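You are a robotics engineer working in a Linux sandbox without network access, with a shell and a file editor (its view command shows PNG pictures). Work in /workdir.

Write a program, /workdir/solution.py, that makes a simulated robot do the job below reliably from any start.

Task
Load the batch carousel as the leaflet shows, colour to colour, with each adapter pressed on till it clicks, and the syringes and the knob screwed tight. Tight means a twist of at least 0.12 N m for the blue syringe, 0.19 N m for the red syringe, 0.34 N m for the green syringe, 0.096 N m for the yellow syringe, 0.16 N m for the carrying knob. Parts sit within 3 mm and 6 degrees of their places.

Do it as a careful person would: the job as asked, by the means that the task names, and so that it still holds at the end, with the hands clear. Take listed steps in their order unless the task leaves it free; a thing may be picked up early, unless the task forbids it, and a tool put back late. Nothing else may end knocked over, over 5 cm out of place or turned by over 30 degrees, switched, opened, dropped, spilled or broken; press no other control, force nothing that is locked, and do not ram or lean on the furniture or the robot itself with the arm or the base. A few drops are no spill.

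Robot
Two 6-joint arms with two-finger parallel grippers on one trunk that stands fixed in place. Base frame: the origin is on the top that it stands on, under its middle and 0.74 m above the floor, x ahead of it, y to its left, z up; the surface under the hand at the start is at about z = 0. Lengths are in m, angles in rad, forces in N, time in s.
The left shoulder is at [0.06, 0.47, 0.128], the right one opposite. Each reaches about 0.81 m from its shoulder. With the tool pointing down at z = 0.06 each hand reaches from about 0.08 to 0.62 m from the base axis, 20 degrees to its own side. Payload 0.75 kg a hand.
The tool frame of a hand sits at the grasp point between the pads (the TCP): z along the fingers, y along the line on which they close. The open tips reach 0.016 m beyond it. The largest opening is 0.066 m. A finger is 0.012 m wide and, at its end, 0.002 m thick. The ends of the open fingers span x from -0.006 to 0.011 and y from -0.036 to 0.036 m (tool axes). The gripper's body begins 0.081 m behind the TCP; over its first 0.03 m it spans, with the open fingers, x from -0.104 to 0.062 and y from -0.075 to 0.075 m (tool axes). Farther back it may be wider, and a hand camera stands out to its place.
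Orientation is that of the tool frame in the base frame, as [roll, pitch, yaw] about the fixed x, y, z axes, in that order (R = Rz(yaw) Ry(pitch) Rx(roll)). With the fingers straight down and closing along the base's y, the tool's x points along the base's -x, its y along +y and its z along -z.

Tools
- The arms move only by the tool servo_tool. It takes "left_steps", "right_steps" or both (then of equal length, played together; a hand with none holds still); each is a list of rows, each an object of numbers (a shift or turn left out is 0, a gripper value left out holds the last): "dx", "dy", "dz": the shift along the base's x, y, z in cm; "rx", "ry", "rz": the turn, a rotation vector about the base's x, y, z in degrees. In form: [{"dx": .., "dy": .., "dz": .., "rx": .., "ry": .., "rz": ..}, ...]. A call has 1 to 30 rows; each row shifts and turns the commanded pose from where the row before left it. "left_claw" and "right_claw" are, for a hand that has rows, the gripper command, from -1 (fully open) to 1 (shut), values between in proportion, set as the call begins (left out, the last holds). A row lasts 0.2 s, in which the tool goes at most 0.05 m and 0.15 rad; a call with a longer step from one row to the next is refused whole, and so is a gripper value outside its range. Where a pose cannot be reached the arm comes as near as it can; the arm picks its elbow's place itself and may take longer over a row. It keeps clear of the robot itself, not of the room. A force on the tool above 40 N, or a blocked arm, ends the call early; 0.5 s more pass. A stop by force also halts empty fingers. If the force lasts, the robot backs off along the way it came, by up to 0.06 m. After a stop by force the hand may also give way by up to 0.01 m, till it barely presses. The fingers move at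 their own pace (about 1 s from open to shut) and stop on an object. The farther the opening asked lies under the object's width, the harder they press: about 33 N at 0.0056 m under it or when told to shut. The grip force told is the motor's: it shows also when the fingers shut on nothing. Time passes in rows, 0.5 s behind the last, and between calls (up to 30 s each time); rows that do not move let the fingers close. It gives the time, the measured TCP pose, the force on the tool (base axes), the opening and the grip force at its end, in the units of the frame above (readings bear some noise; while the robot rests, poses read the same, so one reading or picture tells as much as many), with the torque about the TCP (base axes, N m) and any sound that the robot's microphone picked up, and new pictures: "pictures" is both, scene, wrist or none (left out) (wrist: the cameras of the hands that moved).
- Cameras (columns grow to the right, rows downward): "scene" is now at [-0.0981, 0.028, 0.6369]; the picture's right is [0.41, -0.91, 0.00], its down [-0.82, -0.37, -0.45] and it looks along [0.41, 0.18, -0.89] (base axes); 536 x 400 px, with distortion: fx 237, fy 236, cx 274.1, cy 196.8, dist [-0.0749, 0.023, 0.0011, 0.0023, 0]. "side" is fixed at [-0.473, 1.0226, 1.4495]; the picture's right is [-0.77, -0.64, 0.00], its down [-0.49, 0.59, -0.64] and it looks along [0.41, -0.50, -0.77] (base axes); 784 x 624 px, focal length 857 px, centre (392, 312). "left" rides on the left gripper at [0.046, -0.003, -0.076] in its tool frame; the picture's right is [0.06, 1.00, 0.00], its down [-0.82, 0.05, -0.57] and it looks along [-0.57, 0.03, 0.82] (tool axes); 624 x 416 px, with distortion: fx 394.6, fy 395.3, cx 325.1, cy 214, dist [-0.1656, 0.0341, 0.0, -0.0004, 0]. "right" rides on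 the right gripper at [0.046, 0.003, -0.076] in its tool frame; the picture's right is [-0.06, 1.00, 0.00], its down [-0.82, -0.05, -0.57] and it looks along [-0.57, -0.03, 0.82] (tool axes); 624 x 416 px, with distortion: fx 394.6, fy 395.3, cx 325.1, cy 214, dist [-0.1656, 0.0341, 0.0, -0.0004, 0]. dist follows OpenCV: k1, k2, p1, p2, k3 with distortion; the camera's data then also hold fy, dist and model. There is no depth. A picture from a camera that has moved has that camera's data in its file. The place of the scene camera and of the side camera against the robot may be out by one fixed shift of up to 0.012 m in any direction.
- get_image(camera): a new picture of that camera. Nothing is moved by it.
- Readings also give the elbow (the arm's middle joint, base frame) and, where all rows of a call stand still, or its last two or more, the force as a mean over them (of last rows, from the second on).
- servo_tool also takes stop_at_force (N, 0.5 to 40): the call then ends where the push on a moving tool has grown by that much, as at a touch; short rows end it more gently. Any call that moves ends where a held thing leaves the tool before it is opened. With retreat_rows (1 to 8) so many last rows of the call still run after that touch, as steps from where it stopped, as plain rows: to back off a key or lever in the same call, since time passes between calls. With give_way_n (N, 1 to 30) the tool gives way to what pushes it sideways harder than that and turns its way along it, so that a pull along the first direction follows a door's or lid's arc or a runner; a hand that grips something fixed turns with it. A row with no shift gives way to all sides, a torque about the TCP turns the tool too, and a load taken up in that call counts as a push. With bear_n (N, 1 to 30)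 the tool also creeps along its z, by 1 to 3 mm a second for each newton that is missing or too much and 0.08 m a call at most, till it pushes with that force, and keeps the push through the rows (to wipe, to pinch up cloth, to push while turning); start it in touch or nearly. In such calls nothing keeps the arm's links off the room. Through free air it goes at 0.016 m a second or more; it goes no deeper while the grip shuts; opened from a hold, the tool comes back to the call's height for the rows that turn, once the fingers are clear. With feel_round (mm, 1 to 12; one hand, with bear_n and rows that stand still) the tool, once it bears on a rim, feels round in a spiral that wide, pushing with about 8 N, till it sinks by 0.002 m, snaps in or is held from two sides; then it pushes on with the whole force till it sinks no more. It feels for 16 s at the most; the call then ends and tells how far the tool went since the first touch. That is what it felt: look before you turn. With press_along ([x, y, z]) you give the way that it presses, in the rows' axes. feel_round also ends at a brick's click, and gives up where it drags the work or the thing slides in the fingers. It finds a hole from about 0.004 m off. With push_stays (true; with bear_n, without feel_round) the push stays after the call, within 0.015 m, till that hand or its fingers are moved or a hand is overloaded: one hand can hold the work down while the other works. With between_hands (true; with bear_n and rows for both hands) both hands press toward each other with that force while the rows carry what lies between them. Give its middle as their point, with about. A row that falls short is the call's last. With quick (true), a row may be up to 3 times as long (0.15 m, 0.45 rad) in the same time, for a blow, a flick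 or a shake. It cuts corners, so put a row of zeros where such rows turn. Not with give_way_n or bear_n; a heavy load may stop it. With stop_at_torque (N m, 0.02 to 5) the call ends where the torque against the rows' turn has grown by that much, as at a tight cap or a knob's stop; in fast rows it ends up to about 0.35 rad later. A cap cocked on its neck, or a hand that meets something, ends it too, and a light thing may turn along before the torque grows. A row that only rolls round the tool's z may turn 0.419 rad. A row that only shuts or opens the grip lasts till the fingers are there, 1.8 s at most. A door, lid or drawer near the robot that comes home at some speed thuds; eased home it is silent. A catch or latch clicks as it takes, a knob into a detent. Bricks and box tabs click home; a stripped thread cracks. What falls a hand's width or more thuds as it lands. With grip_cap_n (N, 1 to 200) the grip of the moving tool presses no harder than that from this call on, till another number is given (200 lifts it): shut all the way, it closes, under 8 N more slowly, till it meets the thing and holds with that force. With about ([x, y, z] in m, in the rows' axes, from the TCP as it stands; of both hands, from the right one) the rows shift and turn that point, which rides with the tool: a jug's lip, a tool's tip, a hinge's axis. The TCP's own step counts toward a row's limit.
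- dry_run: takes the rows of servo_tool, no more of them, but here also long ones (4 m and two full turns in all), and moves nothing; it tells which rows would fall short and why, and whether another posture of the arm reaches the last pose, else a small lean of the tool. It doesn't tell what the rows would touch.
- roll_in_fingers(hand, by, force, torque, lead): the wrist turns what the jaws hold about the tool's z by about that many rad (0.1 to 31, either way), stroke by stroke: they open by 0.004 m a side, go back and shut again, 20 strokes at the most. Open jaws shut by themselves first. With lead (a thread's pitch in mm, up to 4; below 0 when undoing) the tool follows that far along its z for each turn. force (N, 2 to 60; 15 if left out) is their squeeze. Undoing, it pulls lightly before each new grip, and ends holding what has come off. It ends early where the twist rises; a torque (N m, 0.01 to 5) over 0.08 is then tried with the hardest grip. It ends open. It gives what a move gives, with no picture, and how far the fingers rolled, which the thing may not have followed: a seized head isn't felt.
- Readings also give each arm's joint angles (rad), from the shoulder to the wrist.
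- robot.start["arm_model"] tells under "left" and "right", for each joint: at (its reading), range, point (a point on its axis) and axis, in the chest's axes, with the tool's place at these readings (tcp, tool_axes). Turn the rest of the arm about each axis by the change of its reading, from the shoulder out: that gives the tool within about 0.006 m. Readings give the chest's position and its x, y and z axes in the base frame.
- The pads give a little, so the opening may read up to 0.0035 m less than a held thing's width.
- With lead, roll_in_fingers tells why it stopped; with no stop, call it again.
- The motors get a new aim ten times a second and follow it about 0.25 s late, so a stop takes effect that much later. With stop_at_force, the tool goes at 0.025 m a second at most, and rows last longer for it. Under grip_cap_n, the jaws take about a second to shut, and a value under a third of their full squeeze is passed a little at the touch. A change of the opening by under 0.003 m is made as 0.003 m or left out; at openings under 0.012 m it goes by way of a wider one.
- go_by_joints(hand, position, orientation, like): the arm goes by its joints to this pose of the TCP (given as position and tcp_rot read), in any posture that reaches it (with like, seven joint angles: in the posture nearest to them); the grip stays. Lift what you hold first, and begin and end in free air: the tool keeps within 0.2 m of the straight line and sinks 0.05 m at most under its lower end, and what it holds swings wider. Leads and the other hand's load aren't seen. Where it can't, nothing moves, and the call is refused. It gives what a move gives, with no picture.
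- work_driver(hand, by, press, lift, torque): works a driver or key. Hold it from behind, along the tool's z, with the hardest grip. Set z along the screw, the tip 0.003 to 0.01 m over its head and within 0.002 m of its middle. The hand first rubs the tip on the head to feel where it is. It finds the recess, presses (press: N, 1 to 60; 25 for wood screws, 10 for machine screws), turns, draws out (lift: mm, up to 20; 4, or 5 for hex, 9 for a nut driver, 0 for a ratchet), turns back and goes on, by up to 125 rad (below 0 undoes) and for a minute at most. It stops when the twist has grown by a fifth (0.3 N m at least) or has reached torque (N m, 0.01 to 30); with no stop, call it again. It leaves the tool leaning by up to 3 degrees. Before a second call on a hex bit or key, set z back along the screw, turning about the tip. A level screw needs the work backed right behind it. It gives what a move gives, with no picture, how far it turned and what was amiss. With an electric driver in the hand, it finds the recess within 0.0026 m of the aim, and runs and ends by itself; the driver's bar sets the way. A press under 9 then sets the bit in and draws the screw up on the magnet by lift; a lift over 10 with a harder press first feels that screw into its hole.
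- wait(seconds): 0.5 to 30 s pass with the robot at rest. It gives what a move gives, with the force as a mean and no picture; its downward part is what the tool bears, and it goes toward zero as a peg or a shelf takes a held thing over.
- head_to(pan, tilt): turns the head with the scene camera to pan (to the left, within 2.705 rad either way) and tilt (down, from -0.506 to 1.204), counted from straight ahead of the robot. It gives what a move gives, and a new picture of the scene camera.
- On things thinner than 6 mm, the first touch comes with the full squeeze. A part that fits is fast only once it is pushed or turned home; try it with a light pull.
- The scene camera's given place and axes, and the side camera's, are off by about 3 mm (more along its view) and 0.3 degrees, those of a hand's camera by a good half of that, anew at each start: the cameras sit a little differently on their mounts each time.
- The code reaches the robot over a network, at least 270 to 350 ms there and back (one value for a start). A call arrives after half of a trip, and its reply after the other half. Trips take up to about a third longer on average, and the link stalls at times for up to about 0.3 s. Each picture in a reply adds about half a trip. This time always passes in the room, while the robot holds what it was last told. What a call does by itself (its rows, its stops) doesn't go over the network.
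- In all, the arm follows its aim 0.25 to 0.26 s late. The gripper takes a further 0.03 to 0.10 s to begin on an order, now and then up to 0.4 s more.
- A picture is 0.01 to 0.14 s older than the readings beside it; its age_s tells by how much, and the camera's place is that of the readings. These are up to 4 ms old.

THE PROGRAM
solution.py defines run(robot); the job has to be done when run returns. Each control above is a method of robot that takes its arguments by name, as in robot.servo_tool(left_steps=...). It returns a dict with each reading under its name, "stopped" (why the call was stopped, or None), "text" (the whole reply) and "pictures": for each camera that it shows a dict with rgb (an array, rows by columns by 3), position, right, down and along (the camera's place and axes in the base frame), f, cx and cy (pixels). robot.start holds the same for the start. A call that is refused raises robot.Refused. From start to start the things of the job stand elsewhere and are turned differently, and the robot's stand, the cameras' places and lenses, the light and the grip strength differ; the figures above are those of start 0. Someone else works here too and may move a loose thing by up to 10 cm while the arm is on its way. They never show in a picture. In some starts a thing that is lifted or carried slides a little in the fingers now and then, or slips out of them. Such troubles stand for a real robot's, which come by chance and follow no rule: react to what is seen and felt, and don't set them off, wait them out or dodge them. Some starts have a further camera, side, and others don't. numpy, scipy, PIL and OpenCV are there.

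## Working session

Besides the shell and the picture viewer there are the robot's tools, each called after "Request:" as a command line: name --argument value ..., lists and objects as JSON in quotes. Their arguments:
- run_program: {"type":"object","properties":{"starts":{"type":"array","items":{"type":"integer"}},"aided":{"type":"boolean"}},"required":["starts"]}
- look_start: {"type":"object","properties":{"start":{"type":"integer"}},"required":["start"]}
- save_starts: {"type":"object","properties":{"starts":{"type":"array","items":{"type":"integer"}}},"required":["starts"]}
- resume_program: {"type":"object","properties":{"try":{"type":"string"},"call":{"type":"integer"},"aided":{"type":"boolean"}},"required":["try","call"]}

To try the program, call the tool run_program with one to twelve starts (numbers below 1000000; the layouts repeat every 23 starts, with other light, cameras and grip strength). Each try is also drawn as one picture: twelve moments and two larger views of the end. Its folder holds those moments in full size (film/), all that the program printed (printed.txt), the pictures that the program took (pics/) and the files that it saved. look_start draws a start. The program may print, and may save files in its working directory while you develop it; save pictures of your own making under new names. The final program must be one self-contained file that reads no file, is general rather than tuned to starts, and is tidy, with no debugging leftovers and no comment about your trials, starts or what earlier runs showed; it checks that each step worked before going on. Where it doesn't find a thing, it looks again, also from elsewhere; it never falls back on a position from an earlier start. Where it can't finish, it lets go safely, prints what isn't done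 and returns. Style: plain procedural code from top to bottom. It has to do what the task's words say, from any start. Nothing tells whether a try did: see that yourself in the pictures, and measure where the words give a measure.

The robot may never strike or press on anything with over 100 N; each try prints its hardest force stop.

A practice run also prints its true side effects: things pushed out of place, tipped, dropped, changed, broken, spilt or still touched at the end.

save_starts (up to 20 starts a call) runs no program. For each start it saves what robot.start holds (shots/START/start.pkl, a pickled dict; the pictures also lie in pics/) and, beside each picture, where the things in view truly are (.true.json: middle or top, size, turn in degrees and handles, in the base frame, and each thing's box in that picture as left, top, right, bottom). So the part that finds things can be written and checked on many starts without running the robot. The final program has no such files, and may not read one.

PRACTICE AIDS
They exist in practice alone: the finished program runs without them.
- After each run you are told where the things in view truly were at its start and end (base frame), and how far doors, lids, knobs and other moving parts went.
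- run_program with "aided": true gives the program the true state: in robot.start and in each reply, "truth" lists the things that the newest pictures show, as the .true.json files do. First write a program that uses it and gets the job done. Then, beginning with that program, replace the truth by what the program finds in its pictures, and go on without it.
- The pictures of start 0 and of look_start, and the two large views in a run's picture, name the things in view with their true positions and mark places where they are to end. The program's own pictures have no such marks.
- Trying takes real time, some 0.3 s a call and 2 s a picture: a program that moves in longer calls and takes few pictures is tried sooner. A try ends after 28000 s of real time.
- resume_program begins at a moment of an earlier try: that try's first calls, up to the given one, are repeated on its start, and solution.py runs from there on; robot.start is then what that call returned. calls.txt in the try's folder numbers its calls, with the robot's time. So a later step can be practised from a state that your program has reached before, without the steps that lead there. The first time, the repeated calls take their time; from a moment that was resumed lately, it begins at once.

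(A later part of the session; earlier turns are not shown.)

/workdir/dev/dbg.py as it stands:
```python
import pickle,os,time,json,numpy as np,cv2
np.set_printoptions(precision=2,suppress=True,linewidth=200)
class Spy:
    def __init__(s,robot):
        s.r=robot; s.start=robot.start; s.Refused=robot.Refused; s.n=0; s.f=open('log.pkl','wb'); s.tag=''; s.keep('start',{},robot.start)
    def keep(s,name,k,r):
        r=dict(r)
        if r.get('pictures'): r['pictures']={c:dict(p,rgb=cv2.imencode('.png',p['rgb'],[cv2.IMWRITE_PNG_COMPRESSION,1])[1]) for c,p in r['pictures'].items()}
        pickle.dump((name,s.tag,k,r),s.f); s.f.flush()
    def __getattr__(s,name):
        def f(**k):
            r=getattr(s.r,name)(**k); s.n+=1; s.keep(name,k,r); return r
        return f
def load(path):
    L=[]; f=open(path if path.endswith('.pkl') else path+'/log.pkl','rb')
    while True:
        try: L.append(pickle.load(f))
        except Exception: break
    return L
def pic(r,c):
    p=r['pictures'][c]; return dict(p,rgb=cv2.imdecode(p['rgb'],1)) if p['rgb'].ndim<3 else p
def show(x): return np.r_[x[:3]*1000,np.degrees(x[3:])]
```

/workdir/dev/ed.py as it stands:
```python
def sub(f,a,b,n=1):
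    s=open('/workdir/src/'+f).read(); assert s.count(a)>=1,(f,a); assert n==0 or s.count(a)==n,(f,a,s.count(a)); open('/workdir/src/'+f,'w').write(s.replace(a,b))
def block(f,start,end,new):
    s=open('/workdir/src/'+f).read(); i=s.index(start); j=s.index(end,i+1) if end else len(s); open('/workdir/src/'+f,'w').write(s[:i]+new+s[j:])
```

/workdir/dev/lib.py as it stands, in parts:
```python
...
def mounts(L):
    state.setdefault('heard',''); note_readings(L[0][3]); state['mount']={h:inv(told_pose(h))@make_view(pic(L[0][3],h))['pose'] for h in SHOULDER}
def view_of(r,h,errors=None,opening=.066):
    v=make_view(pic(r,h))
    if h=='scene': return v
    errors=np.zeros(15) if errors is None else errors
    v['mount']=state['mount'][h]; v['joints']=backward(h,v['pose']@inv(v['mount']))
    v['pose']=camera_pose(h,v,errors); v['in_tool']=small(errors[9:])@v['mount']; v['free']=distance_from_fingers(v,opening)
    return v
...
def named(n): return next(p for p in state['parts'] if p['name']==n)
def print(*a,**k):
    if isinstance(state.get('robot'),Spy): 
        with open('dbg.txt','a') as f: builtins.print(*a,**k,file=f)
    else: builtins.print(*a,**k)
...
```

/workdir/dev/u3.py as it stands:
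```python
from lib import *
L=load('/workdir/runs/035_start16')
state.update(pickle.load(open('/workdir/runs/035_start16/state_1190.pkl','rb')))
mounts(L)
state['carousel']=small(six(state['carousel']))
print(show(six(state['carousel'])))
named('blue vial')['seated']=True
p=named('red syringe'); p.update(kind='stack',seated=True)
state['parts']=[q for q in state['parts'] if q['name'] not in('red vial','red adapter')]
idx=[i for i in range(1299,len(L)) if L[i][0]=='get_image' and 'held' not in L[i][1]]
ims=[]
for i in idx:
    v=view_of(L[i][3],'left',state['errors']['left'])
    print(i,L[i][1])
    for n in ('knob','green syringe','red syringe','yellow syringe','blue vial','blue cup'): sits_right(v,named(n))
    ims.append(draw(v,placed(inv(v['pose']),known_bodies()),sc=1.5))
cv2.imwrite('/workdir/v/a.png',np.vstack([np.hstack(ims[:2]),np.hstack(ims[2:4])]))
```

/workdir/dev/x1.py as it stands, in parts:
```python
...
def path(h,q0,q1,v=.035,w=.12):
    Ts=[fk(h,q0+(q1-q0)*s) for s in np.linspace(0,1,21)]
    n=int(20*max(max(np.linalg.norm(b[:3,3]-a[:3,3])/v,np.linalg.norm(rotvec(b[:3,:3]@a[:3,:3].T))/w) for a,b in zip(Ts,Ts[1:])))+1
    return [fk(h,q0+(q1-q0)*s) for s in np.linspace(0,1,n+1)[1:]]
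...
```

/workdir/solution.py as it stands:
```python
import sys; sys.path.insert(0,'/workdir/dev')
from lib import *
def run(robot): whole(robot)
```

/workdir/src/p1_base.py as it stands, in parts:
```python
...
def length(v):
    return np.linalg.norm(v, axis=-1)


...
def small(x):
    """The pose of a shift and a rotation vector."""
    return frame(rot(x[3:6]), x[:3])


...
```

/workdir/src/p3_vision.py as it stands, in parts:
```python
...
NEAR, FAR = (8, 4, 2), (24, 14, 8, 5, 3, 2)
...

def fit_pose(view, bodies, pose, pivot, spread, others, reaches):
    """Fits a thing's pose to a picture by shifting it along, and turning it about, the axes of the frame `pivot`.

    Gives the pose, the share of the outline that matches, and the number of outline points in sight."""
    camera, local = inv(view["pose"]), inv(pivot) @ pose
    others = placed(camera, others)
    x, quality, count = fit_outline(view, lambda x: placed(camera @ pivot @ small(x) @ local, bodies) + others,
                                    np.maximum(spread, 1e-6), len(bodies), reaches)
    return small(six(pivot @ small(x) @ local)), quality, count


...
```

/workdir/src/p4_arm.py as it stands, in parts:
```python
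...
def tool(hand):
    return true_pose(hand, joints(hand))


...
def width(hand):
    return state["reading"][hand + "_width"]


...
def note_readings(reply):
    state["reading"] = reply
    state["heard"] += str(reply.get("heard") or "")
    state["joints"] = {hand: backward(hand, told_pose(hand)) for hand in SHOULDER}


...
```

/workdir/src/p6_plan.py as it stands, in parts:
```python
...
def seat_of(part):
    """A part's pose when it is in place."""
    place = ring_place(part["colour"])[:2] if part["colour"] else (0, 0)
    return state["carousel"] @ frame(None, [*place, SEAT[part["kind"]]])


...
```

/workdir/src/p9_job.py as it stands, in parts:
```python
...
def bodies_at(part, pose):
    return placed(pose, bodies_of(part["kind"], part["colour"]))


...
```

View /workdir/v/a.png

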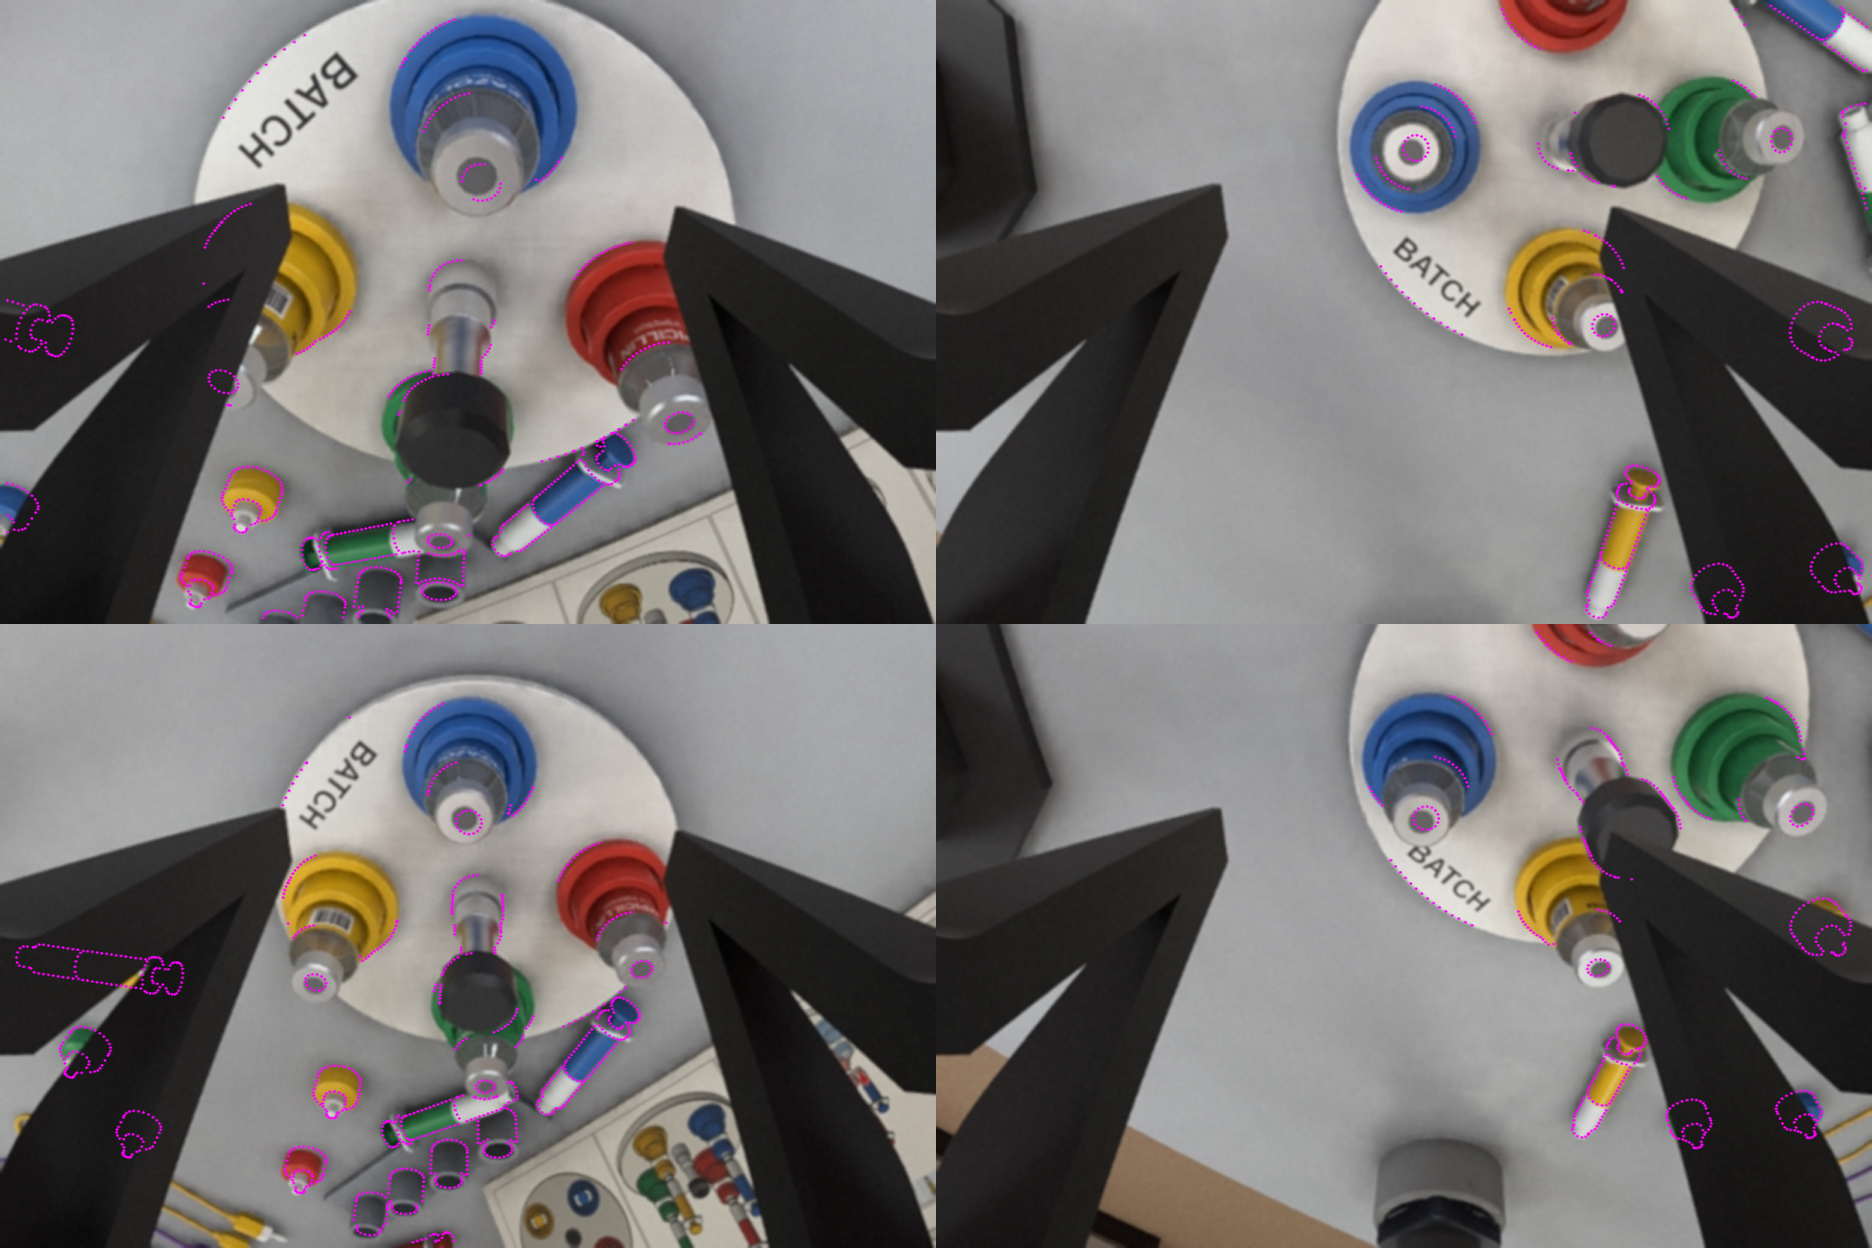

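```bash
cd /workdir/dev; sed -i 's/sc=1.5/sc=1.0/' u3.py; python3 u3.py 2>&1 | awk '!/carousel/ || !s[$NF]++' | head -50
```

```text
[302.01 198.21   0.    -0.     0.   -88.24]
1303 seated red syringe
   carousel [-1.2 -0.9  0.4] [0.66, 0.65] 1020
   seated knob [ 0.4 -0.1 -1.8  0.2 -0.1 -0. ] 0.98 0.97 57 0.0
   carousel [-0.  0. -0.] [0.65, 0.65] 1019
   seated green syringe [ 1.4 -0.5  1.2  0.3  0.   0. ] 0.78 0.78 251 0.68
   seated red syringe [ 0.4  0.9  3.7  0.3 -1.   0. ] 0.77 0.77 132 0.95
   seated yellow syringe [ 0.   1.1  1.1  0.5 -0.4  0. ] 0.78 0.77 237 0.9
   seated blue vial [ 0.3  0.7 -0.4 -0.  -0.  -0. ] 1.0 1.0 38 0.0
   seated blue cup [ 0.  0.  0. -0.  0.  0.] 0.0 0.0 0 1.0
1305 look
   carousel [-0.4  0.7 -0.3] [0.73] 857
   seated knob [ 0.  -0.2 -1.5  0.   0.  -0. ] 1.0 1.0 49 0.0
   seated green syringe [ 1.7 -0.6  0.5  0.2 -0.3  0. ] 0.7 0.41 107 0.17
   seated red syringe [ 0.8 -0.   1.6  0.4 -1.1  0. ] 0.75 0.77 133 0.64
   seated yellow syringe [ 0.3  0.9  2.1  0.1 -0.9  0. ] 0.66 0.67 159 0.6
   seated blue vial [ 0.7  0.6 -0.1  0.1 -0.1  0. ] 0.94 0.92 64 0.0
   seated blue cup [ 0.  0.  0.  0.  0. -0.] 0.0 0.0 0 1.0
1307 look
   seated knob [-0.  -0.1 -1.2  0.1 -0.1 -0. ] 0.98 0.98 57 0.0
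   carousel [-0. -0. -0.] [0.62, 0.61] 856
   seated green syringe [ 1.3 -0.6  0.7 -0.2 -0.1  0. ] 0.85 0.85 229 0.69
   seated red syringe [ 0.5 -0.1  1.1  0.1 -0.8 -0. ] 0.93 0.93 134 0.85
   seated yellow syringe [ 0.6  1.   0.2 -0.1 -0.6 -0. ] 0.88 0.88 146 0.88
   seated blue vial [ 0.4  0.5  0.1 -0.1  0.1 -0. ] 1.0 1.0 11 0.0
   seated blue cup [ 0.  0.  0. -0.  0.  0.] 0.0 0.0 0 0.59
1309 look
   carousel [-0.5 -0.3  0. ] [0.7] 895
   seated knob [ 0.  -0.1 -1.5  0.   0.  -0. ] 1.0 1.0 51 0.0
   seated green syringe [ 1.5 -0.5  0.6  0.2 -0.3 -0. ] 0.7 0.42 117 0.09
   seated red syringe [ 0.9 -0.   1.8  0.4 -1.  -0. ] 0.79 0.8 141 0.7
   seated yellow syringe [ 0.3  1.1  2.   0.1 -0.8 -0. ] 0.66 0.66 162 0.6
   seated blue vial [ 0.5  0.6 -0.   0.   0.  -0. ] 0.92 0.91 65 0.0
   seated blue cup [ 0.  0.  0. -0. -0.  0.] 0.0 0.0 0 0.99
1311 look
   carousel [ 0.5  0.2 -0.1] [0.62, 0.62] 865
   seated knob [ 0.1 -0.1 -1.3  0.  -0.2  0. ] 0.98 0.98 63 0.0
   seated green syringe [ 1.1 -0.5  0.9 -0.2 -0.  -0. ] 0.86 0.86 244 0.7
   seated red syringe [ 0.4 -0.   0.8  0.1 -0.8  0. ] 0.98 0.98 128 0.9
   carousel [ 0.  0. -0.] [0.62, 0.62] 864
   seated yellow syringe [ 0.8  1.1 -0.  -0.1 -0.5  0. ] 0.89 0.89 141 0.9
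   seated blue vial [ 0.5  0.5  0.  -0.1  0.1  0. ] 1.0 1.0 13 0.0
   seated blue cup [ 0.  0.  0. -0. -0. -0.] 0.0 0.0 0 0.58
1313 look
   carousel [-0.3 -0.2  0.3] [0.7] 799
   seated knob [ 0.  -0.2 -1.5 -0.1  0.  -0. ] 0.98 0.98 63 0.0
   carousel [-0. -0.  0.] [0.7, 0.71] 800
   seated green syringe [ 1.8 -0.6  0.2  0.4 -0.2 -0. ] 0.94 0.94 124 0.57
   seated red syringe [-0.2 -0.2  2.   0.1 -0.1  0. ] 0.9 0.89 41 1.0
   seated yellow syringe [-0.1  1.4  1.5  0.3 -0.7  0. ] 0.77 0.77 241 0.87
```

```bash
cd /workdir; python3 - <<'E'
import sys; sys.path.insert(0,'dev')
from ed import *
sub('p3_vision.py','''def fit_pose(view, bodies, pose, pivot, spread, others, reaches):
    """Fits a thing's pose to a picture by shifting it along, and turning it about, the axes of the frame `pivot`.
''','''def fit_pose(view, bodies, pose, pivot, spread, others, reaches, use=None):
    """Fits a thing's pose to a picture by shifting it along, and turning it about, the axes of the frame `pivot`.
''')
sub('p3_vision.py','np.maximum(spread, 1e-6), len(bodies), reaches)','np.maximum(spread, 1e-6), use or len(bodies), reaches)')
E
cat > dev/u4.py <<'E'
from lib import *
L=load('/workdir/runs/035_start16')
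for st,rng in ((336,(336,359)),(413,(413,438)),(829,(829,851)),(1084,(1084,1190)),(1190,(1190,1299))):
  state.update(pickle.load(open(f'/workdir/runs/035_start16/state_{st}.pkl','rb')))
  mounts(L)
  state['carousel']=C=small(six(state['carousel']))
  if st>500: named('blue vial')['seated']=True
  for i in range(*rng):
    if L[i][0]!='get_image' or 'left' not in L[i][3]['pictures']: continue
    note_readings(L[i][3])
    v=view_of(L[i][3],'left',state['errors']['left'],width('left'))
    if length((tool('left')[:3,3]-C[:3,3])[:2])>0.08: continue
    bodies = CAROUSEL + [body for part in state["parts"] if part["seated"] for body in bodies_at(part, inv(C) @ seat_of(part))]
    out=[]
    for use in (None,len(CAROUSEL)):
        P,q,n=fit_pose(v,bodies,C,C,[0.003, 0.003, 0, 0, 0, 0.05],[],FAR[1:],use)
        out+=[show(six(inv(C)@P))[[0,1,5]].round(1),round(q,2),n]
    print(i,L[i][1],*out)
E
cd dev; python3 u4.py
```

```text
Traceback (most recent call last):
  File "/workdir/dev/u4.py", line 10, in <module>
    note_readings(L[i][3])
    ~~~~~~~~~~~~~^^^^^^^^^
  File "/workdir/src/p4_arm.py", line 94, in note_readings
    state["joints"] = {hand: backward(hand, told_pose(hand)) for hand in SHOULDER}
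                                            ~~~~~~~~~^^^^^^
  File "/workdir/src/p4_arm.py", line 48, in told_pose
    return frame(Rotation.from_euler("xyz", reading[hand + "_tcp_rot"]).as_matrix(), reading[hand + "_position"])
                                            ~~~~~~~^^^^^^^^^^^^^^^^^^^
KeyError: 'left_tcp_rot'
```

```bash
cd /workdir/dev; sed -i "s/note_readings(L\[i\]\[3\])/note_readings(next(L[j][3] for j in range(i,0,-1) if 'left_tcp_rot' in L[j][3]))/" u4.py; python3 u4.py; python3 - <<'E'
from dbg import *
L=load('/workdir/runs/035_start16'); print([k for k in L[426][3]]); print([k for k in L[425][3]])
E
```

```text
349 held green vial [0.3 0.3 0.5] 0.75 423 [ 0.  -0.   0.1] 0.74 312
355 held green vial [-0.2 -0.1  0.1] 0.7 390 [-0.2 -0.1  0.1] 0.86 275
413 seated red vial [ 0.1 -0.  -0. ] 0.82 666 [ 0.  -0.1  0.1] 0.94 379
426 held blue vial [-0.3  0.2  0.1] 0.7 491 [-0.   0.6  0.1] 0.74 316
433 held blue vial [-0.3  0.3  0.1] 0.7 529 [-0.4  0.3  0.1] 0.79 340
437 seated blue vial [-0.1  0.8  0.1] 0.81 628 [-0.1  0.7  0.1] 0.9 398
829 seated yellow adapter [-0.2 -0.   0.5] 0.76 842 [-0.4 -0.5 -0. ] 0.96 382
842 held red adapter [-0.  -0.6 -0.1] 0.61 590 [-0.1 -0.7 -0. ] 0.7 292
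847 held red adapter [-0.2 -0.6  0.1] 0.6 637 [-0.1 -0.8  0.1] 0.76 278
1084 look [-0.1 -1.2  0.5] 0.79 269 [-2.2 -0.9  0. ] 1.0 45
1114 held yellow syringe [-1.6 -0.2  0.3] 0.61 633 [-1.9 -0.3  0.2] 0.8 243
1129 lifted yellow syringe [-1.8 -0.2 -0.2] 0.66 492 [-2.  -0.3  0.1] 0.81 224
1171 held yellow syringe [-1.9 -0.3  0.1] 0.53 446 [-2.  -0.3  0.2] 0.71 277
1181 held yellow syringe [-1.9 -0.1 -0.2] 0.56 463 [-2.  -0.3  0.1] 0.76 253
1185 seated yellow syringe [-1.8 -0.1 -0.1] 0.69 842 [-1.9 -0.2  0.1] 0.89 320
1188 look [-2.  -0.2  0.1] 0.86 495 [-2.1 -0.2  0.1] 0.94 307
1190 look [-1.6  0.6 -0.3] 0.72 595 [-1.7  0.   0.2] 0.94 225
1225 held red syringe [-1.2 -0.3 -0.1] 0.73 519 [-1.4 -0.6  0.1] 0.83 210
1240 lifted red syringe [-1.4 -0.2  0.1] 0.58 688 [-1.5 -0.4  0.1] 0.75 256
1289 held red syringe [-1.3 -0.5  0.3] 0.53 593 [-1.4 -0.5  0.1] 0.72 279
['stopped', 'text', 'taken', 'truth', 'pictures']
['stopped', 'text', 'time', 'left_position', 'left_tcp_rot', 'left_contact_force', 'left_ft_torque', 'left_width', 'left_grasp_force', 'left_joint angles', 'left_elbow', 'right_position', 'right_tcp_rot', 'right_contact_force', 'right_ft_torque', 'right_width', 'right_grasp_force', 'right_joint angles', 'right_elbow', "left joints allow a turn about the tool's z of", 'chest position', 'chest axes', 'head pan, tilt', 'truth', 'pictures']
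```

```bash
cd /workdir; python3 dev/build.py final /tmp/final.py; python3 dev/build.py debug; python3 -c "
import solution; print(solution.run)"
```

```text
1910 lines
2034 lines
<function run at 0x7f1f375dc540>
```

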